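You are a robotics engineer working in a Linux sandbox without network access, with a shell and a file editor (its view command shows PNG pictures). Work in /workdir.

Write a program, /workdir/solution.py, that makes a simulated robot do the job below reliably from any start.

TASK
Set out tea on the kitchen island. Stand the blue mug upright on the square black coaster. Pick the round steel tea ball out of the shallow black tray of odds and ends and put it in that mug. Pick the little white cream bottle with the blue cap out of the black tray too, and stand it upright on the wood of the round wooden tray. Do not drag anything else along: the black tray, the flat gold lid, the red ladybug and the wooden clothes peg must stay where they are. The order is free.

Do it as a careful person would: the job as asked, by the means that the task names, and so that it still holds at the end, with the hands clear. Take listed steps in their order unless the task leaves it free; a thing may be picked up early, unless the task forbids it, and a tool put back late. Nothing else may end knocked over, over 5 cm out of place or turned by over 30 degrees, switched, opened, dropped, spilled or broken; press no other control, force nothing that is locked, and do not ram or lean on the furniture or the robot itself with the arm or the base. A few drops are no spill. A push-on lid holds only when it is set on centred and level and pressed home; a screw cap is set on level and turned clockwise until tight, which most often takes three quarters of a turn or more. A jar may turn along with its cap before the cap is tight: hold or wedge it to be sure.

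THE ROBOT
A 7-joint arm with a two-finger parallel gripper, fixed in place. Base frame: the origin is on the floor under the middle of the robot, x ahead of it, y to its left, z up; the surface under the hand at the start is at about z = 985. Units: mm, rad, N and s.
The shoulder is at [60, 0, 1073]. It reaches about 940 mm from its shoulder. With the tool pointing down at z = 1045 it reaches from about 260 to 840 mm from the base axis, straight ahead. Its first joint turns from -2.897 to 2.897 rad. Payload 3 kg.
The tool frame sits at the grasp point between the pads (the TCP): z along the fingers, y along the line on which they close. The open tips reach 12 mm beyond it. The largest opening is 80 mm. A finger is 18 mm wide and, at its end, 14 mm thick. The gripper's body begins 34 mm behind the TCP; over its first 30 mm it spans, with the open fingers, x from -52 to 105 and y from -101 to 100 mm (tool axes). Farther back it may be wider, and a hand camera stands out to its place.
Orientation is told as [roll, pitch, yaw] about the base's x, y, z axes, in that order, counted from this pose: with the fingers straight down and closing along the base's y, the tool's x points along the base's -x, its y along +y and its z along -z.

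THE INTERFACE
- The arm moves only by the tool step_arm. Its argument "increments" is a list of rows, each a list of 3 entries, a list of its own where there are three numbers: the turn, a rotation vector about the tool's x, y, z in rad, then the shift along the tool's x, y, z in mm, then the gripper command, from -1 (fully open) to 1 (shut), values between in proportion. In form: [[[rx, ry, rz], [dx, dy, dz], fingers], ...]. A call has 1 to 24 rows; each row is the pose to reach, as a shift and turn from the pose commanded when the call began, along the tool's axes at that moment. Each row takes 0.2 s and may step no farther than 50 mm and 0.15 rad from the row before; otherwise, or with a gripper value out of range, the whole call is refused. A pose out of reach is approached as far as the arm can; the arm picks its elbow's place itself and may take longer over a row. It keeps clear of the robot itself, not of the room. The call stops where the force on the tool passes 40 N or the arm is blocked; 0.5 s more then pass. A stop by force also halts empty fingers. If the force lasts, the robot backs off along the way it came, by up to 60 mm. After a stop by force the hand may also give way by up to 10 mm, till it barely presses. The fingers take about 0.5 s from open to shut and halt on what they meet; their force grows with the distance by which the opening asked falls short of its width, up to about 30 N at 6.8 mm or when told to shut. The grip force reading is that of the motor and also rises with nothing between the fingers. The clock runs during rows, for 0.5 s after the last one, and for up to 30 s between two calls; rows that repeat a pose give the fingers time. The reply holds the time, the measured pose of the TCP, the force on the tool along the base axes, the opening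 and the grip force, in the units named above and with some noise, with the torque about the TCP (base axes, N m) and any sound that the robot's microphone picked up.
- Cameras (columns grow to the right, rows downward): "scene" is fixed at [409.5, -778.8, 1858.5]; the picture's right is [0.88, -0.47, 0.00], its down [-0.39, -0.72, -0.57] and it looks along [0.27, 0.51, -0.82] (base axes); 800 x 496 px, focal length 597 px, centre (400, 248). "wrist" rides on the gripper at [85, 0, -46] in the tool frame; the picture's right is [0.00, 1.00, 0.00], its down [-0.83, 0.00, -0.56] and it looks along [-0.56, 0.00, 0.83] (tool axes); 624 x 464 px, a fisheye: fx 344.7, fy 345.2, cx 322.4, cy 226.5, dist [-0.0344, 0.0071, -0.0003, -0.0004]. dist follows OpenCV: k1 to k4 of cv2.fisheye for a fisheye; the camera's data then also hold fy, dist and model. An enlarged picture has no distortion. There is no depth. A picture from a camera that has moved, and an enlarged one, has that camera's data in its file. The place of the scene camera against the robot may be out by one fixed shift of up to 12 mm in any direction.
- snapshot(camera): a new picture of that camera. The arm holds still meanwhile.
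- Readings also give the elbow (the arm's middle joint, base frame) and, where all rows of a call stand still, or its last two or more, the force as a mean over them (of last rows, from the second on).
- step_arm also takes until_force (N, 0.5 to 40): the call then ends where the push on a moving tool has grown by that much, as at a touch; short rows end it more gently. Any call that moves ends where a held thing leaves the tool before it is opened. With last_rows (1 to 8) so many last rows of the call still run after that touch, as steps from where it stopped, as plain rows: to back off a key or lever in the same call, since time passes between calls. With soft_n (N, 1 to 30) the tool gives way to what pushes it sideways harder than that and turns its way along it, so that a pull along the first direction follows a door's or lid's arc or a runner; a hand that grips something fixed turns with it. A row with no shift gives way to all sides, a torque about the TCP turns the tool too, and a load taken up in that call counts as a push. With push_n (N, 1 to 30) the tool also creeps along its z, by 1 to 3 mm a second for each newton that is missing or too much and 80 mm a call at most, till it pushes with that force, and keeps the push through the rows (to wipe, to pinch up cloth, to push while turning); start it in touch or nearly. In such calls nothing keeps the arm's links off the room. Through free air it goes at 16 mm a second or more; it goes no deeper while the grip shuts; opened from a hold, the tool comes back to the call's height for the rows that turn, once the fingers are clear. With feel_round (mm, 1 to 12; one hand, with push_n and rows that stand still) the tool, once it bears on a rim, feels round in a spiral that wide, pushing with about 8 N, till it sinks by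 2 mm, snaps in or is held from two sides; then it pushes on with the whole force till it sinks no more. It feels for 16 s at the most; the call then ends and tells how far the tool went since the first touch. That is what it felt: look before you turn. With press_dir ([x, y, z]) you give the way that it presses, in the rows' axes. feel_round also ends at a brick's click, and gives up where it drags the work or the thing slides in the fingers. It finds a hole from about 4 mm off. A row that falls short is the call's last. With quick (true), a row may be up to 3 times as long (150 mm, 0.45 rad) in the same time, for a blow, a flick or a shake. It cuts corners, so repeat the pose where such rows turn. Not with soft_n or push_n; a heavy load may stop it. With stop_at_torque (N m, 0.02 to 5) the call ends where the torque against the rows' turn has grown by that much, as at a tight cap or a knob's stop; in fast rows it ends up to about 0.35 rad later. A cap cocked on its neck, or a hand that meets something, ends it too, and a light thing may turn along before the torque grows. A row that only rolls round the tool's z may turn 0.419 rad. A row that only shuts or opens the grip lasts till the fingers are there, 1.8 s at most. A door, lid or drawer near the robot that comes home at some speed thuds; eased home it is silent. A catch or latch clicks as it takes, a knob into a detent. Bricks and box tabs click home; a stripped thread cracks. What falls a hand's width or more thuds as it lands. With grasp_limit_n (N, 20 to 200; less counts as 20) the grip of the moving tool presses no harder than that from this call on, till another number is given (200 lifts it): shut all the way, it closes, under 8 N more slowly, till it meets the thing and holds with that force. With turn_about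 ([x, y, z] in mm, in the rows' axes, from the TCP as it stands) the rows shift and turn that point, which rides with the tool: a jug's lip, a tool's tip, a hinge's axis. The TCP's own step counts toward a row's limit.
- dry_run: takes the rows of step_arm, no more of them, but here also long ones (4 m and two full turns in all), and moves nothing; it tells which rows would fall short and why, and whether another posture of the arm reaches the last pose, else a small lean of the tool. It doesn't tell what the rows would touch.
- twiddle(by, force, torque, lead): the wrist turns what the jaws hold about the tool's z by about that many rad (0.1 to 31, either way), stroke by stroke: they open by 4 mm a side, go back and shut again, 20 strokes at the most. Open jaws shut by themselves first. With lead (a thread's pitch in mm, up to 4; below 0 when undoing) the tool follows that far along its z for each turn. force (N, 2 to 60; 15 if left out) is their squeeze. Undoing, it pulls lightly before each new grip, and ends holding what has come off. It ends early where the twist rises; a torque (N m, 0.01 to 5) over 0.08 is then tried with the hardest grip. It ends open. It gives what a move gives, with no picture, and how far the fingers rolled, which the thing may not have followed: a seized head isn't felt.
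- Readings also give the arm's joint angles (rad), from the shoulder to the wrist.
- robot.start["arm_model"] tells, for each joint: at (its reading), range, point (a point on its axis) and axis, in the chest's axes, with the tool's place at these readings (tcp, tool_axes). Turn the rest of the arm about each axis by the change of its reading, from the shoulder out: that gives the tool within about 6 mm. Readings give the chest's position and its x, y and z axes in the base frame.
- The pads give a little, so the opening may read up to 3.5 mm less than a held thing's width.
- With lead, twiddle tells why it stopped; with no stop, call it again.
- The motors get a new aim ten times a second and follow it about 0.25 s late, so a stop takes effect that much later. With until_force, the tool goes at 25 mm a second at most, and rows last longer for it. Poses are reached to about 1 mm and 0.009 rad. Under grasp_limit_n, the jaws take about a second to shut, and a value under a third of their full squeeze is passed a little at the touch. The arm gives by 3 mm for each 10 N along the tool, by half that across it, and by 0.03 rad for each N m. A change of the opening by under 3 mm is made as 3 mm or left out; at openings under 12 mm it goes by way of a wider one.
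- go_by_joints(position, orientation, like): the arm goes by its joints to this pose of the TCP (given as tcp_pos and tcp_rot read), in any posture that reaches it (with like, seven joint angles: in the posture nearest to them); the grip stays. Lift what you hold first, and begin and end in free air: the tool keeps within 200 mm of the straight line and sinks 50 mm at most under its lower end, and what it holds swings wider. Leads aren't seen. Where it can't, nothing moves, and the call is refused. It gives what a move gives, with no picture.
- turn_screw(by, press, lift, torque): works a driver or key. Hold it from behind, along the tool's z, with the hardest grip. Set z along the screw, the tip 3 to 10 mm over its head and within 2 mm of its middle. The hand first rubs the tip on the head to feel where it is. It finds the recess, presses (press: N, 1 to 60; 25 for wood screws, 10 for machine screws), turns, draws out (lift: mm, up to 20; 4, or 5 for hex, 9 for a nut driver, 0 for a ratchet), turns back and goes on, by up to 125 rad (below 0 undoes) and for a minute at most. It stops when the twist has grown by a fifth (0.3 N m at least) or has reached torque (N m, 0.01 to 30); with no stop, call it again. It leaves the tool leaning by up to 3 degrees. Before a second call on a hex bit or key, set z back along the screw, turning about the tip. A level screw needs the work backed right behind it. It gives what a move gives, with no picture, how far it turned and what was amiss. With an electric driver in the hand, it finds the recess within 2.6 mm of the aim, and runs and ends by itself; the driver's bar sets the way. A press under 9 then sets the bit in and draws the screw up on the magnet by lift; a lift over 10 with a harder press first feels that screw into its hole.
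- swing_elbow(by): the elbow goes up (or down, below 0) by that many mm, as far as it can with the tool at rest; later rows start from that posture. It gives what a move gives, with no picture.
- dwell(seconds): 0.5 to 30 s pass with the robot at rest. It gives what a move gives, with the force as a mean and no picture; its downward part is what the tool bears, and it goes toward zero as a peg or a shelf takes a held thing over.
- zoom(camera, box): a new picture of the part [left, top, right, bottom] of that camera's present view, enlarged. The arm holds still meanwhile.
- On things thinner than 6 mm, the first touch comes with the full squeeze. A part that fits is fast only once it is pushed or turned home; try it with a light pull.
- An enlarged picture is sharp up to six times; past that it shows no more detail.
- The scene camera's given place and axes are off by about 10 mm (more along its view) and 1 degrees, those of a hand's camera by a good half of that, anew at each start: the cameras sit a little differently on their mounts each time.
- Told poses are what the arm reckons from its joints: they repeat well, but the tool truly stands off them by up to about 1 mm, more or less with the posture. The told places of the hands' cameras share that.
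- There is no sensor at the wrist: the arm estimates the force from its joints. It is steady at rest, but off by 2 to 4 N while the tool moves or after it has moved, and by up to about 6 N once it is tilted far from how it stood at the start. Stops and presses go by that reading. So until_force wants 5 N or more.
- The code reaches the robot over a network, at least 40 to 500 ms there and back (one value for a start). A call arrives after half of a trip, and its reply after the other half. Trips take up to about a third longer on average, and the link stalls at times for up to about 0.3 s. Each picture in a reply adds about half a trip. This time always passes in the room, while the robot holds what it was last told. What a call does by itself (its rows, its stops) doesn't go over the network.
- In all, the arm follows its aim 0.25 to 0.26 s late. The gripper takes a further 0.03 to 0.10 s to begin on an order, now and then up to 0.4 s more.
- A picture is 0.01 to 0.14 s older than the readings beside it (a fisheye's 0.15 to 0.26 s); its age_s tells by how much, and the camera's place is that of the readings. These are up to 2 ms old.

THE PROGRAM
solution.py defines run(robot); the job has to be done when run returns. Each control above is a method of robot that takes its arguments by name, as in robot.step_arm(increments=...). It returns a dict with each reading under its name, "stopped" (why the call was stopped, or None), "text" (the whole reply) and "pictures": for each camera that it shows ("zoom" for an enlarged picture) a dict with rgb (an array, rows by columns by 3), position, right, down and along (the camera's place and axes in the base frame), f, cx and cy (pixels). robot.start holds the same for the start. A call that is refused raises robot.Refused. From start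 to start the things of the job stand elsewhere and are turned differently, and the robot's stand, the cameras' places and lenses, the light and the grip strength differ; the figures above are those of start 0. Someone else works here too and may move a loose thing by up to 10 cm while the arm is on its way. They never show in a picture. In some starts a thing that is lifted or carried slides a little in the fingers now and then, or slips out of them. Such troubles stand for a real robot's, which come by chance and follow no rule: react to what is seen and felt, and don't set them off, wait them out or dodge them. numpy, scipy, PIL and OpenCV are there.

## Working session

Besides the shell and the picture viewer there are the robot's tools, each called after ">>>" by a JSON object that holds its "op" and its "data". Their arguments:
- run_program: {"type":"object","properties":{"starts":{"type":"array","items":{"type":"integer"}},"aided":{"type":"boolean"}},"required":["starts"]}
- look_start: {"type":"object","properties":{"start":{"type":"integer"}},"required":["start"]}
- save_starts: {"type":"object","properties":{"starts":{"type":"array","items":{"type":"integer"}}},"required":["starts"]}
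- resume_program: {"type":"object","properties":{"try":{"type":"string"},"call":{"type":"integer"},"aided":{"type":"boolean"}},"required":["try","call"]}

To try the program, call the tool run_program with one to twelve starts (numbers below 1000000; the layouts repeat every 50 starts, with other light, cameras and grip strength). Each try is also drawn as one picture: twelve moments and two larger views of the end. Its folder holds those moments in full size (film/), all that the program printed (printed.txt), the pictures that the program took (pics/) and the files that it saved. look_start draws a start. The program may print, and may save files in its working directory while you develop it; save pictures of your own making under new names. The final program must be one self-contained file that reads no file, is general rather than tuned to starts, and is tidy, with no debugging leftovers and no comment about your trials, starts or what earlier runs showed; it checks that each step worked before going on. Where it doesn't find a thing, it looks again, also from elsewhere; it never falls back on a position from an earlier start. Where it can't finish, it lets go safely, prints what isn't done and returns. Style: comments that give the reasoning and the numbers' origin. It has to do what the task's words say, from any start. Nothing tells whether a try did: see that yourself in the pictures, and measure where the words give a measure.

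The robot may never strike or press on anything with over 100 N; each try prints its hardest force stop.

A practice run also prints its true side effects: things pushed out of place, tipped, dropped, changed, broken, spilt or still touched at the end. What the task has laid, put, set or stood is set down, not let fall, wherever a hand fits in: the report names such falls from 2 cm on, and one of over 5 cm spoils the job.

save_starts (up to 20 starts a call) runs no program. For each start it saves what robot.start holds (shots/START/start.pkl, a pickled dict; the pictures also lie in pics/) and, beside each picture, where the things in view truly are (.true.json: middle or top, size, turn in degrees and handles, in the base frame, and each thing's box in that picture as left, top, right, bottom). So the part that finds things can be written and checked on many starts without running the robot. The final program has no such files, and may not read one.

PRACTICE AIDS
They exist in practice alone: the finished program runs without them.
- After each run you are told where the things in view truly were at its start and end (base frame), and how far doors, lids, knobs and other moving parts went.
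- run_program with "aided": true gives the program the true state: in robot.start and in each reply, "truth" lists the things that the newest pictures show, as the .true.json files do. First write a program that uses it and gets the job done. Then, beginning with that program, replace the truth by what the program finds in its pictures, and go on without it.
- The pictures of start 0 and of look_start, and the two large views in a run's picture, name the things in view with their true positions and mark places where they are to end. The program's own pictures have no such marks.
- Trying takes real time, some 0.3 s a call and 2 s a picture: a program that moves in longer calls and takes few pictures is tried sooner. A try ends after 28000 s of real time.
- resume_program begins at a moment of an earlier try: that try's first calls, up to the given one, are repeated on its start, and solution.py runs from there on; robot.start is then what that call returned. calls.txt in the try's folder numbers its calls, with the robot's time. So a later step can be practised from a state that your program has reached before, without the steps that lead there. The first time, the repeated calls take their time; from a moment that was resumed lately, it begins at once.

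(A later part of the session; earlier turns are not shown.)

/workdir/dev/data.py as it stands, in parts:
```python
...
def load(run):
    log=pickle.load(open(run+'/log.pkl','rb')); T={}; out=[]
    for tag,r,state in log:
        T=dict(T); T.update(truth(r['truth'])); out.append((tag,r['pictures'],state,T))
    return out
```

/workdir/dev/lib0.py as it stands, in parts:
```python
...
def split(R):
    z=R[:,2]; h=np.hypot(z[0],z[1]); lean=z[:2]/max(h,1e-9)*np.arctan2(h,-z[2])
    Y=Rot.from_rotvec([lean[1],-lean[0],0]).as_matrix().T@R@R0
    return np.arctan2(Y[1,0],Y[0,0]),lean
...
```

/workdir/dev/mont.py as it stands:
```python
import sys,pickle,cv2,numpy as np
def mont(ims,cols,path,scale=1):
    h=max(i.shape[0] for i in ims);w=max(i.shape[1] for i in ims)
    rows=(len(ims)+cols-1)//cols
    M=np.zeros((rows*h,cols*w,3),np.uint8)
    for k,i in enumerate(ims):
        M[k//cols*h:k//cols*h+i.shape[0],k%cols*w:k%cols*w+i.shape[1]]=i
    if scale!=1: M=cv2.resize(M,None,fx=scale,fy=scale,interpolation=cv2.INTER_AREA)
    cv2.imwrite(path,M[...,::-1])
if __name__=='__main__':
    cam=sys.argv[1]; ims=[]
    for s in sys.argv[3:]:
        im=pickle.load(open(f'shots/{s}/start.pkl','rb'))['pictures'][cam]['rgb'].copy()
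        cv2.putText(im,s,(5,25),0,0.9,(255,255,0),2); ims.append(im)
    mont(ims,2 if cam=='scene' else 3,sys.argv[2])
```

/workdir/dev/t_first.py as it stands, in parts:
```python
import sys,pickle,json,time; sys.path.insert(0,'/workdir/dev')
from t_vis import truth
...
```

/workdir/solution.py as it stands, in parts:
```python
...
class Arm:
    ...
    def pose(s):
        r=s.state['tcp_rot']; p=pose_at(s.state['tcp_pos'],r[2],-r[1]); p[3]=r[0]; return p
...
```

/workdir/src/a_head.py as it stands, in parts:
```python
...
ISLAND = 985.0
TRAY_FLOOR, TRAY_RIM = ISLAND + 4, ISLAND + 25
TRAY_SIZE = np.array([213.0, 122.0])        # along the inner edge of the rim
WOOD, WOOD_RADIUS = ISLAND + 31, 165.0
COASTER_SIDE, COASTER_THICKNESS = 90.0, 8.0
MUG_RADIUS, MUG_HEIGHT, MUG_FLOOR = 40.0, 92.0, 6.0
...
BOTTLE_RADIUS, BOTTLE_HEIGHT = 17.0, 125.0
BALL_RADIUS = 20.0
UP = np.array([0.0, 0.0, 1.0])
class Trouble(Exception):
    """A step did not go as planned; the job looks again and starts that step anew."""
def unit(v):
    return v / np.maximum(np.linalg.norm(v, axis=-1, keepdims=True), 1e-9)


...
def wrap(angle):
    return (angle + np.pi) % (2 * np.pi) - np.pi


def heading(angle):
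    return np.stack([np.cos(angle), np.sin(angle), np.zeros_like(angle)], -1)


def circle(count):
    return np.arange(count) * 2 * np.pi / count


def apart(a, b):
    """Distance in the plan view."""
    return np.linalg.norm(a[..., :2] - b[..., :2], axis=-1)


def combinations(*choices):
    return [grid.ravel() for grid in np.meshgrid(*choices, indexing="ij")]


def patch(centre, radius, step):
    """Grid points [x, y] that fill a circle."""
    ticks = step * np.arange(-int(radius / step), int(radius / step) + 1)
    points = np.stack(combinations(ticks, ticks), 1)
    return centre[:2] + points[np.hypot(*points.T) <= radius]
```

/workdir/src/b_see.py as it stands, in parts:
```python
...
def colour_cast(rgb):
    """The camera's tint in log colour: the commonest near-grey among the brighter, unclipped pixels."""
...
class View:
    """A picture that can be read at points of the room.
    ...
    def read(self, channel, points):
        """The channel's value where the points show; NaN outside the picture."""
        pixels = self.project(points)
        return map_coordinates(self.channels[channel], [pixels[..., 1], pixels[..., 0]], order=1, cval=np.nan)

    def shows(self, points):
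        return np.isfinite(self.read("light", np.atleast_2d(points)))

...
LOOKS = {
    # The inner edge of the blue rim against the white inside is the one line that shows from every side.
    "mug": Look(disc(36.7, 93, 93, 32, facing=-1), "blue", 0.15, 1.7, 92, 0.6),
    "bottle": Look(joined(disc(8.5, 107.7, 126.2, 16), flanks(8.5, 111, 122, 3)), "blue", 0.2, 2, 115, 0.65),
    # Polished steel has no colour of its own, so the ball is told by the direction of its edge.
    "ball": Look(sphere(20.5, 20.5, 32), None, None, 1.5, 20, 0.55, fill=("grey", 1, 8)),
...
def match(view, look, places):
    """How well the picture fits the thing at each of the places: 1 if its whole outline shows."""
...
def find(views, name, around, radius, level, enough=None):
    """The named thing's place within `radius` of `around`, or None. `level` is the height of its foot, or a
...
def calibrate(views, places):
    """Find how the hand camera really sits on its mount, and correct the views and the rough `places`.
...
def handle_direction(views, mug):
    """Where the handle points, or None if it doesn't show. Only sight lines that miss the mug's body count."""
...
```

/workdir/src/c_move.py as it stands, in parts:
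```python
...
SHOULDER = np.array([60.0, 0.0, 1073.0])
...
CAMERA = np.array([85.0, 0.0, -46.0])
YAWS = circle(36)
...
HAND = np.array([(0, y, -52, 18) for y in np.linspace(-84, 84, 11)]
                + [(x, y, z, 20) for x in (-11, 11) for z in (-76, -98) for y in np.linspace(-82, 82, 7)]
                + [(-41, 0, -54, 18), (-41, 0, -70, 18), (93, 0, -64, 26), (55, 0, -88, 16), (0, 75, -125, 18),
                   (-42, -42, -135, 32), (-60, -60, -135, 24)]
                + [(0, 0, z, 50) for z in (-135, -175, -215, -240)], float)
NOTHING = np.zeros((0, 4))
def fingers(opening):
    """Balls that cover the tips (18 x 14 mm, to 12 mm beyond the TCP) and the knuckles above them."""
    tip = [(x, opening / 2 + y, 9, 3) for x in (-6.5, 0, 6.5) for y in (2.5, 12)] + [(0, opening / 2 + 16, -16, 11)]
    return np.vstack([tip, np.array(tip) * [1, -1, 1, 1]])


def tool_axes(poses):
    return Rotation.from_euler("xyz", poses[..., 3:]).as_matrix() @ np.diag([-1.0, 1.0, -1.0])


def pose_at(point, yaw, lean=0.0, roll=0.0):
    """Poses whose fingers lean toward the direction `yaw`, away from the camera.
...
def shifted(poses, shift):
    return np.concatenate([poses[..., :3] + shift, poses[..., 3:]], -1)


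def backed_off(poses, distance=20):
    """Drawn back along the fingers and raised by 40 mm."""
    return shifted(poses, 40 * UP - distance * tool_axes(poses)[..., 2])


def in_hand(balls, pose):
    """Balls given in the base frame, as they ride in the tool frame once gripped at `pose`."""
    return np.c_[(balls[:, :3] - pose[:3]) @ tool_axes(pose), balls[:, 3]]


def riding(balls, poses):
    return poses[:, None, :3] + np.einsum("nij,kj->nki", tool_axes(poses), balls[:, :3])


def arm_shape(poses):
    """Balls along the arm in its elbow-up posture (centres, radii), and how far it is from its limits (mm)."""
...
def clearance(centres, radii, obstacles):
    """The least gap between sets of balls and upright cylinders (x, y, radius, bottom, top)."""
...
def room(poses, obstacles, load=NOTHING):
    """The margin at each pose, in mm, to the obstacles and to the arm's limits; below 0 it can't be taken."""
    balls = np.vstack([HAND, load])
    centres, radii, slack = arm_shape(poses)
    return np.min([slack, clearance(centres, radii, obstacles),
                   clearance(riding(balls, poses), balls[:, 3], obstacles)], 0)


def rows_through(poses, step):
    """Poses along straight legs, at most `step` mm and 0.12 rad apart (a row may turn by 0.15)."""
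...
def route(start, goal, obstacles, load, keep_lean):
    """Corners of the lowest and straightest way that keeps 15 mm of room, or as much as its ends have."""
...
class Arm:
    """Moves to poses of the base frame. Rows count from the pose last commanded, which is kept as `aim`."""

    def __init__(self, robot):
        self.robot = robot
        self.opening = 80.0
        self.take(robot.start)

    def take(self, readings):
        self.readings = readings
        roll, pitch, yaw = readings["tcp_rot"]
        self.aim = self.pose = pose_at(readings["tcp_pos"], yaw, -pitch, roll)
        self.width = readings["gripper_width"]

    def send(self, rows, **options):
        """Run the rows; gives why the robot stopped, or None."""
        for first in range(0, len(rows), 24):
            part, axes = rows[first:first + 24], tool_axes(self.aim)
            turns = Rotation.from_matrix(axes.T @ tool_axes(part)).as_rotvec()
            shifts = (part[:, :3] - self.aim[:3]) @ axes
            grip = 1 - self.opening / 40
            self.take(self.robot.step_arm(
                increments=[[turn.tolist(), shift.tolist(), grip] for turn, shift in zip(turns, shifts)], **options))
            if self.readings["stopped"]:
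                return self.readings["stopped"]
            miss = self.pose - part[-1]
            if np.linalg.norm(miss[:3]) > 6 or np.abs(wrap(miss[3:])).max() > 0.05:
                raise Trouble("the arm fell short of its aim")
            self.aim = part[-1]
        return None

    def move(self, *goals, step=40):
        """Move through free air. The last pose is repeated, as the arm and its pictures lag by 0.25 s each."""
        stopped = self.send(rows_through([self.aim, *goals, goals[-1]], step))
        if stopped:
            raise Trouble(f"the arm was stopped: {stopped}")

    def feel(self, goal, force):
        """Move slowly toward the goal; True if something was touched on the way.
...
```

```bash
cd /workdir/src; python - <<'E'
s=open('c_move.py').read()
s=s.replace('"""Moves to poses of the base frame. Rows count from the pose last commanded, which is kept as `aim`."""','"""Moves to poses of the base frame. Each call starts from the measured pose, so that no error adds up."""')
s=s.replace("self.aim = self.pose = ","self.pose = ").replace("            self.aim = part[-1]\n","").replace("self.aim","self.pose")
open('c_move.py','w').write(s)
E
cat > d_job.py <<'E'
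# ---------------------------------------------------------------------------------------------- the job

FLOWER_TOP = WOOD + 330
CAP_GRIP = BOTTLE_HEIGHT - 11       # the middle of the cap
BALL_GRIP = 7       # the TCP above the ball's middle: the tips pass its equator by 5 mm and stay over the floor
RIM_OPENING = 26    # 11 mm to spare on each side of the mug's wall


def mug_balls(mug):
    """Balls that cover the mug, for keeping it clear of things while it is carried."""
    rings = [np.c_[mug[:3] + (MUG_RADIUS - r) * heading(circle(8)) + z * UP, np.full(8, r + 1)]
             for z, r in ((8, 8), (35, 16), (72, 16))]
    return np.vstack(rings + [np.r_[mug[:3] + 65 * heading(mug[3]) + z * UP, 16] for z in (37, 67)])


def rim_grip(foot, yaw, lean, side):
    """Poses that pinch the mug's wall, with the mug on the hand's right (side 1) or left (side -1).

    A leaning finger meets the rim with its edge sooner, so it reaches in less deep.
    """
    depth = np.interp(abs(lean), np.radians([0, 20, 30, 40]), [18, 15, 13, 9])
    wall = foot[:3] + (MUG_RADIUS - 2) * side * heading(yaw + np.pi / 2) - 3 * np.sin(lean) * heading(yaw)
    return pose_at(wall + (MUG_HEIGHT - depth) * UP, yaw, lean)


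class Job:
    def __init__(self, robot):
        self.robot, self.arm = robot, Arm(robot)
        self.mount = np.zeros(6)
        self.casts = [colour_cast(robot.start["pictures"]["wrist"]["rgb"])]
        self.at = {}                # the places of the things, as last seen
        self.vase_doubt = 90.0      # how far off a first sight of the vase, with no calibration, may be
        self.held = None            # the name of the thing in the fingers
        self.load = NOTHING         # its balls in the tool frame
        self.origin = None          # the pose at which it was picked up

    # What is known of the room.

    def level(self, points):
        """The height of what a thing would stand on at points [x, y]."""
        z = np.full(len(points), ISLAND)
        if "tray" in self.at:
            z[self.inside("tray", TRAY_SIZE, points)] = TRAY_FLOOR
        if "wood" in self.at:
            z[apart(points, self.at["wood"]) < WOOD_RADIUS] = WOOD
        return z

    def level_or_coaster(self, points):
        z = self.level(points)
        if "coaster" in self.at:
            z[self.inside("coaster", COASTER_SIDE, points)] = self.at["coaster"][2] + COASTER_THICKNESS
        return z

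    def inside(self, name, size, points):
        place = self.at[name]
        own_axes = heading(place[3] + np.array([0, np.pi / 2]))[:, :2]
        return (np.abs((points[:, :2] - place[:2]) @ own_axes.T) < size / 2).all(1)

    def standing_things(self, *but):
        """Upright cylinders (x, y, radius, bottom, top) round everything tall."""
        doubt = self.vase_doubt
        shapes = {"vase": [(0, 40 + doubt, 0, 182), (0, 60 + doubt, 182, 219), (0, 85 + doubt, 209, 330)],
                  "candle": [(0, 46, 0, 96)],
                  "bottle": [(0, BOTTLE_RADIUS, 0, BOTTLE_HEIGHT)],
                  "mug": [(0, MUG_RADIUS, 0, MUG_HEIGHT), (55, 12, 0, 82), (70, 12, 0, 82)]}
        return [(*(place[:3] + out * heading(place[3]))[:2], radius, place[2] + bottom, place[2] + top)
                for name, place in self.at.items() if name not in but
                for out, radius, bottom, top in shapes.get(name, [])]

    def obstacles(self, *but):
        flat = [(0, 0, 3000, 0, ISLAND)]
        if "wood" in self.at:
            flat.append((*self.at["wood"][:2], WOOD_RADIUS, 0, WOOD))
        if "tray" in self.at and "tray" not in but:
            tray = self.at["tray"]
            flat += [(*(tray[:3] + out * heading(tray[3]))[:2], 85, 0, TRAY_RIM) for out in (-55, 0, 55)]
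        if "vase" not in self.at:       # the flowers may be anywhere that the hand could meet them
            flat.append((*(SHOULDER[:2] + 1000 * unit(self.arm.pose[:2] - SHOULDER[:2])), 700, 0, FLOWER_TOP))
        return flat + self.standing_things(*but)

    def low_things(self):
        """What the finger tips could meet in the black tray: its floor, its walls and the ladybug's dome."""
        tray = self.at["tray"]
        half = TRAY_SIZE / 2 + 2
        wall = [(x, y) for x in np.linspace(-half[0], half[0], 55) for y in (-half[1], half[1])]
        wall += [(x, y) for x in (-half[0], half[0]) for y in np.linspace(-half[1], half[1], 32)]
        low = [(*(tray[:3] + x * heading(tray[3]) + y * heading(tray[3] + np.pi / 2))[:2], 4, 0, TRAY_RIM + 1)
               for x, y in wall]
        low.append((*tray[:2], 125, 0, TRAY_FLOOR))
        if "ladybug" in self.at:
            low += [(*self.at["ladybug"][:2], r, 0, TRAY_FLOOR + z) for r, z in ((22, 9), (16, 15), (9, 19))]
        return low

    # Going and looking.

    def travel(self, goal):
        load = np.vstack([fingers(self.arm.opening), self.load])
        way = route(self.arm.pose, goal, self.obstacles(self.held), load, self.held in ("bottle", "mug"))
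        self.arm.move(*way, step=30 if self.held else 45)

    def turning(self, poses):
        return np.abs(poses[:, 5] - self.arm.pose[5])

    def snapshot(self):
        picture = self.robot.snapshot(camera="wrist")["pictures"]["wrist"]
        if len(self.casts) < 7:         # from the survey's wide views; close ones are filled by one colour
            self.casts.append(colour_cast(picture["rgb"]))
        return View(picture, np.median(self.casts, 0), self.mount)

    def look_at(self, point, distance, yaw=None, slant=0.0, but=()):
        """A picture of the point from that distance, `slant` off the vertical and with the hand near `yaw`.

        The picture is free of the fingers from 0 to 45 degrees off the tool's axis; the point goes near the
        middle of that. Room for the arm and a clear line of sight come before the wishes.
        """
        yaws, leans, dips, distances = combinations(
            YAWS, np.radians(np.arange(-30, 41, 10)), np.radians([18, 28]), distance * np.array([1, 1.3]))
        axes = tool_axes(pose_at(point, yaws, leans))
        sight = np.cos(dips)[:, None] * axes[:, :, 2] - np.sin(dips)[:, None] * axes[:, :, 0]
        poses = pose_at(point - distances[:, None] * sight - axes @ CAMERA, yaws, leans)
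        margin = room(poses, self.obstacles(), fingers(self.arm.opening))
        share = np.linspace(0.2, 1, 9)
        cone = point - (distances[:, None] * share)[..., None] * sight[:, None]
        blocked = np.maximum(-clearance(cone, 50 * (1 - share), self.standing_things(*but)), 0)
        cost = (40 * np.abs(np.arccos(np.minimum(-sight[:, 2], 1)) - slant) + 25 * (distances / distance - 1)
                + (3 * self.turning(poses) if yaw is None else 25 * np.abs(wrap(yaws - yaw)))
                + 0.7 * blocked - np.minimum(margin, 30) + 1000 * (margin < 12))
        if margin[cost.argmin()] < 12:
            raise Trouble("no room to look from")
        self.travel(poses[cost.argmin()])
        return self.snapshot()

    def middle(self, name):
        return self.at[name][:3] + LOOKS[name].height * UP

    def sight(self, views, name, radius, enough=None):
        """Search near the thing's last place and note the new one; gives how far it lies off, or None."""
        last = self.at[name]
        place = find(views, name, last, radius, self.level if name == "coaster" else self.level_or_coaster, enough)
        if place is None:
            return None
        if name == "mug":
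            place[3] = last[3]
        self.at[name] = place
        return apart(place, last)

    def locate(self, name):
        """Look at a thing from close above; where it isn't, look from farther off and from other sides."""
        misses = 0
        for _ in range(9):
            if misses == 0:
                view = self.look_at(self.middle(name), 210, but=[name])
            else:
                view = self.look_at(self.middle(name), 220 + 50 * misses, self.arm.pose[5] + 2, 0.3, but=[name])
            off = self.sight([view], name, 130 + 70 * misses)
            if off is not None and off < 25 and misses == 0:
                return view
            misses = misses + 1 if off is None else 0
            if misses > 5:
                break
        raise Trouble(f"the {name} is not to be seen")

    def locate_mug(self):
        views = [self.locate("mug")]
        while (direction := handle_direction(views, self.at["mug"])) is None:
            if len(views) == 4:
                raise Trouble("the mug's handle is not to be seen")
            views.append(self.look_at(self.middle("mug"), 250, self.arm.pose[5] + 2, 0.4, but=["mug"]))
        self.at["mug"][3] = direction
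        return views[0]

    def confirm(self, name, tolerance, enough=None):
        """A last look from where the hand is: someone may have moved the thing meanwhile."""
        last = self.at[name]
        off = self.sight([self.snapshot()], name, 120, enough)
        if off is None or off > tolerance:
            raise Trouble(f"the {name} is no longer where it was")
        self.at[name] = last        # the look from above was the more exact one

    # The survey.

    def first_sights(self, pictures, wanted):
        """Rough places from uncalibrated pictures, each from the picture that shows the thing best."""
        views = [View(picture, colour_cast(picture["rgb"]), np.zeros(6)) for picture in pictures.values()]
        for name, level in wanted.items():
            if name not in self.at:
                sights = [(match(view, LOOKS[name], place), place) for view in views
                          if (place := find([view], name, SHOULDER, 1100, level)) is not None]
                if sights:
                    self.at[name] = max(sights, key=lambda sight: sight[0])[1]

    def find_roughly(self, pictures):
        """Find the lid (for the black tray), the vase (for the wooden one) and the mug."""
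        wanted = {"lid": TRAY_FLOOR, "vase": WOOD, "mug": ISLAND}
        self.first_sights(pictures, wanted)
        ahead = np.arctan2(*(np.array(self.robot.start["tcp_pos"]) - SHOULDER)[1::-1])
        for turn in (0, 0.6, -0.6, 1.2, -1.2):      # a sweep from above the flowers, which also clears the scene
            if wanted.keys() <= self.at.keys():
                return
            self.travel(pose_at(np.r_[SHOULDER[:2], FLOWER_TOP + 90] + 400 * heading(ahead + turn), ahead + turn))
            self.first_sights({camera: self.robot.snapshot(camera=camera)["pictures"][camera]
                               for camera in ("wrist", "scene")}, wanted)
        if missing := wanted.keys() - self.at.keys():
            raise Trouble(f"not to be seen: {', '.join(sorted(missing))}")

    def survey_black_tray(self):
        """Look at it from four sides, calibrate the hand camera on its things, and measure the tray."""
        ahead = np.arctan2(*(self.middle("lid") - SHOULDER)[1::-1])
        views = [self.look_at(self.middle("lid"), 340, ahead - np.pi / 2)]
        marks = {"lid": find(views, "lid", self.at["lid"], 120, TRAY_FLOOR)}
        tray = None if marks["lid"] is None else find(views, "tray", marks["lid"], 100, ISLAND)
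        if tray is None:
            raise Trouble("the black tray is not where it seemed to be")
        marks["bottle"] = find(views, "bottle", tray, 130, TRAY_FLOOR)
        marks["ball"] = find(views, "ball", tray, 110, TRAY_FLOOR)
        marks["mug"] = find(views, "mug", self.at["mug"], 80, ISLAND)
        for quarter, slant in enumerate((0.4, 0.1, 0.4)):
            views.append(self.look_at(tray[:3] + 50 * UP, 250, ahead + quarter * np.pi / 2, slant))
            if marks["bottle"] is None:
                marks["bottle"] = find(views[-1:], "bottle", tray, 200, TRAY_FLOOR)
        marks = {name: place for name, place in marks.items() if place is not None}
        calibrate(views, marks)
        self.at.update(marks, tray=tray)
        for name in ("bottle", "ball"):     # where to begin looking, if they were missed so far
            self.at.setdefault(name, np.r_[tray[:2], TRAY_FLOOR, 0])
        self.measure_black_tray(views)

    def measure_black_tray(self, views):
        for name, radius, level in (("tray", 40, ISLAND), ("ladybug", 110, TRAY_FLOOR)):
            place = find(views, name, self.at["tray"], radius, level)
            if place is not None:
                self.at[name] = place

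    def survey_wooden_tray(self):
        """Measure the wooden tray and what is on it, adding views from other sides until all has been seen."""
        views, target, yaw = [], self.at["vase"][:3], None
        for _ in range(5):
            views.append(self.look_at(target, 370, yaw, 0.35, but=["vase"]))
            yaw = self.arm.pose[5] + 1.6
            vase = find(views, "vase", self.at["vase"], 130, WOOD, 0.5)
            if vase is None:
                continue
            self.at["vase"], self.vase_doubt = vase, 0.0
            wood = find(views, "wood", vase, WOOD_RADIUS - 30, ISLAND)
            if wood is None:
                continue
            self.at["wood"], target = wood, np.r_[wood[:2], WOOD]
            for name, radius, level in (("candle", 130, WOOD), ("coaster", 260, self.level)):
                place = find(views if name == "candle" else views[-1:], name, wood, radius, level)
                if place is not None:
                    self.at[name] = place
            if len(views) > 1 and {"candle", "coaster"} <= self.at.keys():
                return
        if missing := {"wood", "coaster"} - self.at.keys():
            raise Trouble(f"not to be seen: {', '.join(sorted(missing))}")

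    def survey(self):
        self.arm.take(self.robot.swing_elbow(by=200))       # the posture that arm_shape reckons with
        pictures = self.robot.start["pictures"]
        for tries_left in (2, 1, 0):
            try:
                self.find_roughly(pictures)
                self.survey_black_tray()
                self.survey_wooden_tray()
                return
            except Trouble as trouble:
                if not tries_left:
                    raise
                print(f"Surveying again: {trouble}")
                self.at, self.vase_doubt, pictures = {}, 90.0, {}
                self.rise(FLOWER_TOP + 60)

    # Taking and leaving.

    def pick_up(self, name, grip, widths, load, lift):
        """From just above `grip`: reach down, shut the fingers, check the width that they hold, and lift."""
        opening = self.arm.opening
        if self.arm.feel(grip, 8) and np.linalg.norm((self.arm.pose - grip)[:3]) > 4:
            raise Trouble(f"the fingers met something on their way to the {name}")
        if not widths[0] < self.arm.grip(0) < widths[1]:
            self.arm.grip(opening)
            raise Trouble(f"the fingers did not close on the {name}")
        self.held, self.load, self.origin = name, in_hand(load, grip), (grip, opening)
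        self.arm.move(shifted(grip, lift * UP), step=12)
        self.check_hold()

    def check_hold(self):
        if self.arm.width < 2:
            raise Trouble(f"the {self.held} slipped out of the fingers")

    def set_down(self, pose, opening):
        """Lower the held thing until it stands, as it may have slid in the fingers, then let go and back off."""
        self.check_hold()
        if not self.arm.feel(shifted(pose, -14 * UP), 7 if self.held == "mug" else 5):
            raise Trouble(f"nothing bears the {self.held} here")
        self.arm.grip(opening)
        self.held, self.load = None, NOTHING
        self.arm.move(backed_off(self.arm.pose), step=15)

    def rise(self, z):
        """Go up to that height, drawing the arm in as far as its reach calls for."""
        if z > self.arm.pose[2]:
            inward = unit((SHOULDER - self.arm.pose[:3]) * [1, 1, 0])
            poses = np.array([shifted(self.arm.pose, (z - self.arm.pose[2]) * UP + d * inward) for d in range(0, 200, 10)])
            self.arm.move(poses[np.argmax(arm_shape(poses)[2] > 4)], step=20)

    def recover(self):
        """After trouble: put back what is still held, note where a lost thing fell, and get the hand clear."""
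        if self.held and self.arm.grip(0) > 2:
            grip, opening = self.origin
            self.travel(shifted(grip, 45 * UP))
            self.set_down(grip, opening)
        elif self.held:
            self.at[self.held][:2] = riding(self.load, self.arm.pose[None])[0].mean(0)[:2]
            self.held, self.load = None, NOTHING
        self.rise(min(self.arm.pose[2] + 50, WOOD + BOTTLE_HEIGHT + 40))

    # The bottle.

    def bottle_is_set(self):
        self.locate("bottle")
        bottle = self.at["bottle"]
        on_wood = apart(bottle, self.at["wood"]) < WOOD_RADIUS - BOTTLE_RADIUS
        return on_wood and not self.inside("coaster", COASTER_SIDE + 2 * BOTTLE_RADIUS, bottle[None])[0]

    def free_spots(self):
        """Spots on the bare wood for the bottle, and how much room each leaves for bringing the mug."""
        spots = patch(self.at["wood"], WOOD_RADIUS - BOTTLE_RADIUS - 18, 10)
        spots = spots[apart(spots, self.at["coaster"]) > COASTER_SIDE / np.sqrt(2) + BOTTLE_RADIUS + 15]
        feet = np.c_[spots, np.full(len(spots), WOOD)]
        gaps = clearance(feet[:, None] + 40 * UP, BOTTLE_RADIUS, self.standing_things("bottle"))
        feet, gaps = feet[gaps > 15], gaps[gaps > 15]
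        pick, put = self.plan_mug("bottle")
        path = rows_through([shifted(pick, 60 * UP), shifted(put, 25 * UP), put, backed_off(put)], 30)
        balls = np.vstack([HAND, in_hand(mug_balls(self.at["mug"]), pick)])
        swept = riding(balls, path)
        ways = [clearance(swept, balls[:, 3], [(x, y, BOTTLE_RADIUS, 0, WOOD + BOTTLE_HEIGHT)]).min() for x, y, _ in feet]
        return feet, 0.6 * np.minimum(ways, 35) + 0.2 * np.minimum(gaps, 50) - 0.05 * apart(feet, self.at["wood"])

    def plan_bottle(self):
        """The grip on the cap and the pose for setting down. They share one lean, so the bottle stays upright."""
        obstacles, (feet, comfort) = self.obstacles("bottle"), self.free_spots()
        plans = []
        for lean in np.radians([0, 12, 24, 35]):
            spot, yaws = combinations(np.arange(len(feet)), YAWS[::2])
            both = [pose_at(self.at["bottle"][:3] + CAP_GRIP * UP, YAWS, lean),
                    pose_at(feet[spot] + CAP_GRIP * UP, yaws, lean)]
            picks, puts = both
            pick_room, put_room = [
                np.min([room(p, obstacles, fingers(56)) for p in (poses, shifted(poses, 45 * UP), backed_off(poses))], 0)
                for poses in both]
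            i = np.argmax(np.minimum(pick_room, 30) - 2 * self.turning(picks))
            worth = np.minimum(put_room, 30) + comfort[spot] - 2 * np.abs(puts[:, 5] - picks[i, 5]) - 100 * (put_room < 10)
            j = worth.argmax()
            if min(pick_room[i], put_room[j]) > 5:
                plans.append((min(pick_room[i], 30) + worth[j] - 25 * lean, picks[i], puts[j]))
        if not plans:
            raise Trouble("no way to bring the bottle onto the wood")
        return max(plans, key=lambda plan: plan[0])[1:]

    def set_bottle(self):
        pick, put = self.plan_bottle()
        self.arm.opening = 56
        self.travel(shifted(pick, 50 * UP))
        self.confirm("bottle", 5)
        foot = self.at["bottle"][:3]
        self.pick_up("bottle", pick, (12, 24), np.array([[*(foot + z * UP), BOTTLE_RADIUS] for z in (15, 45, 75)]), 45)
        self.travel(shifted(put, 25 * UP))
        self.set_down(put, 46)
        self.at["bottle"] = np.r_[put[:2], WOOD, 0]

    # The tea ball.

    def ball_is_in(self):
        view, mug = self.locate_mug(), self.at["mug"]
        return find([view], "ball", mug, MUG_RADIUS - BALL_RADIUS, mug[2] + MUG_FLOOR) is not None

    def plan_ball(self):
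        """The grip on the ball and the opening to come with. In a corner, a roll lifts one tip over the wall."""
        centre, obstacles, low = self.middle("ball"), self.obstacles("tray"), self.low_things()
        yaws, leans, rolls = combinations(YAWS, np.radians([0, 18, 34]), np.radians([0, -20, 20]))
        poses = pose_at(centre, yaws, leans, rolls)
        poses = shifted(poses, -BALL_GRIP * tool_axes(poses)[:, :, 2])
        margin = np.minimum(room(poses, obstacles), room(backed_off(poses), obstacles))
        plans = []
        for opening in (56, 51, 47):        # the flange is 43 mm across
            tips = clearance(riding(fingers(opening), poses), fingers(opening)[:, 3], low + obstacles)
            worth = (6 * np.minimum(tips, 7) + 1.2 * opening + np.minimum(margin, 25) - 100 * (margin < 5)
                     - 2 * self.turning(poses) - 20 * leans - 25 * np.abs(rolls))
            i = worth.argmax()
            if margin[i] >= 5 and tips[i] > -2:
                plans.append((worth[i], poses[i], opening))
        if not plans:
            raise Trouble("no way to get the fingers round the ball")
        return max(plans, key=lambda plan: plan[0])[1:]

    def over_mug(self):
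        """The most upright pose that holds the ball 20 mm clear over the mug's mouth."""
        yaws, leans = combinations(YAWS, np.radians(np.arange(0, 46, 5)))
        poses = pose_at(self.middle("mug") + (BALL_RADIUS + 20) * UP, yaws, leans)
        poses = shifted(poses, -(BALL_GRIP + 1) * tool_axes(poses)[:, :, 2])
        margin = np.minimum(room(poses, self.obstacles()), room(shifted(poses, -55 * UP), self.obstacles("mug")))
        best = np.argmax(np.minimum(margin, 20) - 50 * leans - 2 * self.turning(poses) - 100 * (margin < 5))
        if margin[best] < 5:
            raise Trouble("no way to reach over the mug")
        return poses[best]

    def put_ball_in(self):
        self.measure_black_tray([self.locate("ball")])
        pick, self.arm.opening = self.plan_ball()
        self.travel(shifted(pick, -55 * tool_axes(pick)[:, 2]))
        self.confirm("ball", 5, 0.45)
        self.pick_up("ball", pick, (32, 45), np.array([[*self.middle("ball"), BALL_RADIUS + 2]]), 45)
        for _ in range(3):
            self.travel(over := self.over_mug())
            off = self.sight([self.snapshot()], "mug", 120, 0.45)
            if off is None:
                raise Trouble("the mug is no longer where it was")
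            if off < 8:
                break
        else:
            raise Trouble("the mug does not stay put")
        self.check_hold()
        # The fingers fit into the mouth up to their knuckles; from there the ball has to be let go.
        if self.arm.feel(shifted(over, -66 * UP), 5):
            self.arm.move(shifted(self.arm.pose, 2 * UP))
        self.check_hold()
        if self.arm.pose[2] > self.middle("mug")[2] + 20:
            raise Trouble("the ball does not go into the mug")
        for opening in (45, 50, 56):        # no wider than it takes, or the fingers push on the mug
            self.arm.grip(opening)
            if self.arm.grip(26) < 31:
                break
        self.held, self.load = None, NOTHING
        self.at["ball"][:2] = self.at["mug"][:2]
        self.arm.move(over, step=15)

    # The mug.

    def mug_is_set(self):
        view = self.locate("mug")
        if apart(self.at["mug"], self.at["coaster"]) > 70:
            return False
        # Under the mug only the coaster's near edges and corners show.
        if self.sight([view], "coaster", 120, 0.3) is None:
            self.locate("coaster")
        return apart(self.at["mug"], self.at["coaster"]) < 10

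    def plan_mug(self, *but):
        """The grip on the rim and the pose for setting down. They share lean and side, but not the yaw."""
        mug, obstacles = self.at["mug"], self.obstacles("mug", *but)
        goal = self.at["coaster"][:3] + COASTER_THICKNESS * UP
        handle_there = goal + 70 * heading(mug[3] + YAWS - YAWS[:, None]) + 50 * UP     # [pick's yaw, put's yaw]
        handle_room = clearance(handle_there[:, :, None], 12, self.standing_things("mug", *but))
        plans = []
        for side, lean in zip(*combinations([1, -1], np.radians([0, 10, 20, 27, 34, 40, -10, -20, -30]))):
            picks, puts = rim_grip(mug, YAWS, lean, side), rim_grip(goal, YAWS, lean, side)
            pick_room, put_room = [
                np.min([room(p, obstacles, fingers(RIM_OPENING)) for p in (poses, shifted(poses, lift * UP), backed_off(poses))], 0)
                for poses, lift in ((picks, 55), (puts, 25))]
            # The outer finger needs a good 30 degrees between itself and the handle.
            pick_room = np.minimum(pick_room, 100 * (np.abs(wrap(YAWS + side * np.pi / 2 - mug[3])) - 0.55))
            margin = np.minimum(np.minimum(pick_room[:, None], put_room), handle_room)
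            worth = (np.minimum(margin, 28) + 0.03 * (np.minimum(pick_room, 50)[:, None] + np.minimum(put_room, 50))
                     - 12 * abs(lean) - 1.5 * np.abs(picks[:, None, 5] - puts[:, 5]))
            i, j = np.unravel_index(worth.argmax(), worth.shape)
            if margin[i, j] > 2:
                plans.append((worth[i, j], picks[i], puts[j]))
        if not plans:
            raise Trouble("no way to bring the mug onto the coaster")
        return max(plans, key=lambda plan: plan[0])[1:]

    def set_mug(self):
        if apart(self.at["mug"], self.at["coaster"]) > 70:
            self.locate("coaster")
        self.locate_mug()
        pick, put = self.plan_mug()
        self.arm.opening = RIM_OPENING
        self.travel(backed_off(pick))
        self.confirm("mug", 8)
        self.pick_up("mug", pick, (2, 11), mug_balls(self.at["mug"]), 35)
        self.travel(shifted(put, 22 * UP))
        self.set_down(put, RIM_OPENING)
        self.at["mug"] = np.r_[self.at["coaster"][:3] + COASTER_THICKNESS * UP, self.at["mug"][3] + put[5] - pick[5]]

    # The whole.

    def achieve(self, is_done, act):
        """Look, and act until a look shows the step done. A slip or a moved thing only costs another round."""
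        for _ in range(7):
            try:
                if is_done():
                    return True
                act()
            except (Trouble, self.robot.Refused) as trouble:
                print(f"Trying again: {trouble}")
                self.recover()
        return False


def run(robot):
    job = Job(robot)
    bottle = ("the bottle on the wooden tray", job.bottle_is_set, job.set_bottle)
    ball = ("the tea ball in the mug", job.ball_is_in, job.put_ball_in)
    mug = ("the mug on the coaster", job.mug_is_set, job.set_mug)
    done = {}
    try:
        job.survey()
        job.locate_mug()
        for what, is_done, act in (bottle, ball, mug, bottle):      # the bottle is checked again at the end
            done[what] = job.achieve(is_done, act)
    except (Trouble, robot.Refused) as trouble:
        print(f"Stopping: {trouble}")
    undone = [what for what, _, _ in (bottle, ball, mug) if not done.get(what)]
    print(f"Not done: {'; '.join(undone)}." if undone else "Tea is set out.")
E
cat > z_dev.py <<'E'


_run = run
def run(robot):
    import sys, pickle, time, traceback, inspect
    sys.stdout = open("out.txt", "w", buffering=1)
    log = []; T = {}
    N = {'mug':'mug','slate coaster':'coaster','tea ball':'ball','miniature bottle':'bottle','canning lid':'lid','ladybug magnet':'ladybug','black drip tray':'tray','wooden turntable tray':'wood','orange vase':'vase','jar candle':'candle','clothes peg':'peg'}
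    def upd(r):
        for o in r.get('truth') or []:
            n = N.get(o['name'])
            if not n: continue
            y = np.radians(o['yaw']); c = np.array(o['centre'][:2], float)
            if n == 'mug': c -= 19.5*np.array([np.cos(y), np.sin(y)])
            q = np.r_[c, o['centre'][2]-20 if n == 'ball' else o['foot_top_z'][0], y, o['tilt']]
            if n in T and np.linalg.norm(q[:3]-T[n][:3]) > 4: print('   ~', n, (q-T[n])[:3].round(), 'z', q[2], 'tilt', o['tilt'])
            T[n] = q
    upd(robot.start)
    class R:
        Refused = robot.Refused; start = robot.start
        def __getattr__(s, k): return getattr(robot, k)
        def snapshot(s, camera):
            r = robot.snapshot(camera=camera); upd(r)
            tag = '<'.join(f.function for f in inspect.stack()[2:5])
            log.append((tag, r['pictures'][camera], dict(T), J[0].mount.copy(), np.median(J[0].casts, 0), {k: v.copy() for k, v in J[0].at.items()}))
            print('#%d' % (len(log)-1), tag, J[0].arm.pose[:3].round(), np.degrees(J[0].arm.pose[3:]).round(), 't', J[0].arm.readings['time_s'])
            return r
        def step_arm(s, **k):
            r = robot.step_arm(**k)
            if r['stopped'] or not np.any([i[1] for i in k['increments']]): print('    arm', r['tcp_pos'], 'w', r['gripper_width'], 'F', r['ft_force'], (r['stopped'] or '')[:60])
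            return r
    J = []; init = Job.__init__
    def init2(s, r): J.append(s); init(s, r)
    Job.__init__ = init2
    _find = find
    def find2(views, name, around, radius, level, enough=None):
        if inspect.stack()[1].function == 'calibrate': return _find(views, name, around, radius, level, enough)
        q = _find(views, name, around, radius, level, -9)
        if q is None: print('    find', name, 'not in view'); return None
        sc = np.mean([match(v, LOOKS[name], q) for v in views if v.shows(q[:3]+LOOKS[name].height*UP)[0]] or [0]); ok = sc >= (enough or LOOKS[name].enough)
        print('    find', name, '%.2f' % sc, 'err %s' % (q-T[name][:4])[:3].round(1) if name in T else q[:3].round(), '' if ok else 'NO')
        return q if ok else None
    globals()['find'] = find2
    _hd = handle_direction
    def hd(v, m):
        h = _hd(v, m); print('    handle', h if h is None or 'mug' not in T else np.degrees(wrap(h-T['mug'][3])).round()); return h
    globals()['handle_direction'] = hd
    t0 = time.process_time()
    try: globals().get('experiment', _run)(R())
    except Exception: traceback.print_exc(file=sys.stdout)
    finally:
        Job.__init__ = init; globals().update(find=_find, handle_direction=_hd)
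    print('cpu', round(time.process_time()-t0), 'mount', J[0].mount.round(3)); pickle.dump(log, open('log.pkl', 'wb'))
E
cat > /workdir/build.sh <<'E'
#!/bin/sh
cd /workdir/src; cat a_head.py b_see.py c_move.py d_job.py $@ > ../solution.py; python -m pyflakes ../solution.py 2>/dev/null; python -c "import ast;ast.parse(open('/workdir/solution.py').read())"; wc -l ../solution.py
E
chmod +x /workdir/build.sh; /workdir/build.sh z_dev.py
```

```text
1120 ../solution.py
```

>>> {"op": "run_program", "data": {"starts": [0,12], "aided": true}}

```text
start 0: the program ran to its end; ended at 60 s after 16 calls; force stops 0; side effects: none; picture: runs/009_start0/film.png
truly, at the start (base frame, mm): mug middle [651.0, -605.0, 1031.0], turned -11.0 degrees; slate coaster middle [771.0, -309.0, 1020.0], turned -29.0 degrees; tea ball middle [458.0, -415.0, 1009.0], turned -45.0 degrees; miniature bottle middle [523.0, -466.0, 1051.0], turned -45.0 degrees; wooden turntable tray middle [834.0, -224.0, 1002.0], turned -49.0 degrees; canning lid middle [414.0, -371.0, 990.0], turned -45.0 degrees; ladybug magnet middle [506.0, -423.0, 998.0], turned -45.0 degrees; clothes peg middle [468.0, -482.0, 994.0], turned -45.0 degrees; black drip tray middle [458.0, -415.0, 997.0], turned -45.0 degrees
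truly, at the end (base frame, mm): mug middle [651.0, -605.0, 1031.0], turned -11.0 degrees; slate coaster middle [771.0, -309.0, 1020.0], turned -29.0 degrees; tea ball middle [458.0, -415.0, 1009.0], turned -45.0 degrees; miniature bottle middle [523.0, -466.0, 1051.0], turned -45.0 degrees; wooden turntable tray middle [834.0, -224.0, 1002.0], turned -49.0 degrees; canning lid middle [414.0, -371.0, 990.0], turned -45.0 degrees; ladybug magnet middle [506.0, -423.0, 998.0], turned -45.0 degrees; clothes peg middle [468.0, -482.0, 994.0], turned -45.0 degrees; black drip tray middle [458.0, -415.0, 997.0], turned -45.0 degrees

start 12: the program ran to its end; ended at 28 s after 9 calls; force stops 0; side effects: none; picture: runs/009_start12/film.png
truly, at the start (base frame, mm): mug middle [837.0, -302.0, 1031.0], turned 17.0 degrees; slate coaster middle [596.0, 138.0, 1020.0], turned 16.0 degrees; tea ball middle [450.0, -158.0, 1009.0], turned 0.0 degrees; miniature bottle middle [533.0, -148.0, 1051.0], turned 0.0 degrees; wooden turntable tray middle [581.0, 243.0, 1002.0], turned -4.0 degrees; canning lid middle [388.0, -158.0, 990.0], turned 0.0 degrees; ladybug magnet middle [490.0, -130.0, 998.0], turned 0.0 degrees; clothes peg middle [505.0, -198.0, 994.0], turned 0.0 degrees; black drip tray middle [450.0, -158.0, 997.0], turned 0.0 degrees; dried flower bunch middle [651.0, 233.0, 1182.0], turned -4.0 degrees
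truly, at the end (base frame, mm): mug middle [837.0, -302.0, 1031.0], turned 17.0 degrees; slate coaster middle [596.0, 138.0, 1020.0], turned 16.0 degrees; tea ball middle [450.0, -158.0, 1009.0], turned 0.0 degrees; miniature bottle middle [533.0, -148.0, 1051.0], turned 0.0 degrees; wooden turntable tray middle [581.0, 243.0, 1002.0], turned -4.0 degrees; canning lid middle [388.0, -158.0, 990.0], turned 0.0 degrees; ladybug magnet middle [490.0, -130.0, 998.0], turned 0.0 degrees; clothes peg middle [505.0, -198.0, 994.0], turned 0.0 degrees; black drip tray middle [450.0, -158.0, 997.0], turned 0.0 degrees; dried flower bunch middle [651.0, 233.0, 1182.0], turned -4.0 degrees
```

```bash
cd /workdir; cat runs/009_start0/out.txt | cut -c1-170; cat runs/009_start12/out.txt | cut -c1-170; wc -l src/*
```

```text
    find lid 0.98 err [3.8 9.7 0. ] 
    find lid 1.00 err [-0.9 -4.8  0. ] 
    find vase 0.87 [ 884. -273. 1016.] 
    find vase 1.00 [ 845. -289. 1016.] 
    find mug 1.00 err [8.5 4.6 0. ] 
    find mug 0.60 err [-7.8  8.5  0. ] NO
#0 look_at<survey_black_tray<survey [ 364. -416. 1250.] [   0.   30. -140.] t 15.7
    find lid 0.54 err [-1.7 -3.5  0. ] NO
Surveying again: the black tray is not where it seemed to be
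#1 survey<run<run [ 323. -302. 1436.] [ -0.   0. -49.] t 24.2
#2 survey<run<run [ 323. -302. 1436.] [ -0.   0. -49.] t 24.2
    find lid 1.00 err [-6.4 -3.   0. ] 
    find lid 0.96 err [4.  9.7 0. ] 
    find vase 0.94 [ 852. -287. 1016.] 
    find vase 0.58 [ 885. -273. 1016.] NO
    find mug 0.80 err [-13.7   9.4   0. ] 
    find mug 1.00 err [8.5 4.6 0. ] 
#3 look_at<survey_black_tray<survey [ 360. -415. 1251.] [   0.   30. -140.] t 37.6
    find lid 0.53 err [-4.3 -2.6  0. ] NO
Surveying again: the black tray is not where it seemed to be
#4 survey<run<run [ 323. -301. 1436.] [  0.  -0. -49.] t 45.9
#5 survey<run<run [ 323. -301. 1436.] [  0.  -0. -49.] t 45.9
    find lid 1.00 err [-6.2 -3.2  0. ] 
    find lid 0.96 err [4.1 9.7 0. ] 
    find vase 0.94 [ 851. -287. 1016.] 
    find vase 0.57 [ 885. -272. 1016.] NO
    find mug 0.82 err [-13.6   8.7   0. ] 
    find mug 1.00 err [8.6 4.6 0. ] 
#6 look_at<survey_black_tray<survey [ 359. -415. 1250.] [  -0.   30. -140.] t 59.1
    find lid 0.52 err [-2.3 -3.4  0. ] NO
Stopping: the black tray is not where it seemed to be
Not done: the bottle on the wooden tray; the tea ball in the mug; the mug on the coaster.
cpu 22 mount [0. 0. 0. 0. 0. 0.]
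    find lid 1.00 err [ 4.4 11.6  0. ] 
    find lid 0.88 err [5.2 2.7 0. ] 
    find vase 0.94 [ 660.  250. 1016.] 
    find vase 0.98 [ 653.  238. 1016.] 
    find mug 1.00 err [10.6  7.9  0. ] 
    find mug 0.89 err [-0.1  9.8  0. ] 
#0 look_at<survey_black_tray<survey [ 372. -205. 1251.] [  -0.   30. -110.] t 13.8
    find lid 1.00 err [ 0.8 -5.5  0. ] 
    find tray 0.86 err [ 1.8 -4.7  0. ] 
    find bottle 1.00 err [-0.5 -4.6  0. ] 
    find ball 0.94 err [ 0.1 -4.9  0. ] 
    find mug not in view
#1 look_at<survey_black_tray<survey [ 459. -166. 1227.] [  0.   0. -20.] t 19.7
#2 look_at<survey_black_tray<survey [ 462. -134. 1211.] [-0. 20. 70.] t 24.2
#3 look_at<survey_black_tray<survey [ 445. -159. 1227.] [ -0.   0. 150.] t 28.3
Traceback (most recent call last):
  File "solution.py", line 1116, in run
    try: globals().get('experiment', _run)(R())
         ~~~~~~~~~~~~~~~~~~~~~~~~~~~~~~~~~^^^^^
  File "solution.py", line 1060, in run
    job.survey()
    ~~~~~~~~~~^^
  File "solution.py", line 815, in survey
    self.survey_black_tray()
    ~~~~~~~~~~~~~~~~~~~~~~^^
  File "solution.py", line 774, in survey_black_tray
    calibrate(views, marks)
    ~~~~~~~~~^^^^^^^^^^^^^^
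  File "solution.py", line 330, in calibrate
    points, outward, offset, clarity = edges(view, LOOKS[name], seen, 1)
                                       ~~~~~^^^^^^^^^^^^^^^^^^^^^^^^^^^^
  File "solution.py", line 260, in edges
    steps = view.step_down(look.channel, points[:, None] + offsets[:, None] * outward[:, None], outward[:, None], gap)
  File "solution.py", line 156, in step_down
    return np.nan_to_num(self.read(channel, points - gap * outward) - self.read(channel, points + gap * outward))
                         ~~~~~~~~~^^^^^^^^^^^^^^^^^^^^^^^^^^^^^^^^^
  File "solution.py", line 146, in read
    return map_coordinates(self.channels[channel], [pixels[..., 1], pixels[..., 0]], order=1, cval=np.nan)
                           ~~~~~~~~~~~~~^^^^^^^^^
KeyError: None
cpu 9 mount [0. 0. 0. 0. 0. 0.]
   70 src/a_head.py
  288 src/b_see.py
  194 src/c_move.py
  515 src/d_job.py
   53 src/z_dev.py
 1120 total
```

```bash
cd /workdir; cat > dev/sh.py <<'E'
import sys,pickle,glob; sys.path.insert(0,'/workdir/dev')
from mont import *
ims=[]
for arg in sys.argv[1:]:
    run,idx=arg.split(':'); log=pickle.load(open(glob.glob(f'/workdir/runs/{run.replace("/","_start")}')[0]+'/log.pkl','rb'))
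    for i in idx.split(','):
        im=log[int(i)][1]['rgb'].copy(); cv2.putText(im,f'{run} #{i}',(5,22),0,.7,(255,255,0),2); ims.append(im); print(arg,i,log[int(i)][0],log[int(i)][4].round(2))
mont(ims,min(3,len(ims)),'/workdir/dev/m1.png')
E
python dev/sh.py 009/0:0,1,3
```

```text
009/0:0,1,3 0 look_at<survey_black_tray<survey [0.05 0.   0.02]
009/0:0,1,3 1 survey<run<run [0.04 0.   0.02]
009/0:0,1,3 3 look_at<survey_black_tray<survey [0.04 0.   0.02]
```

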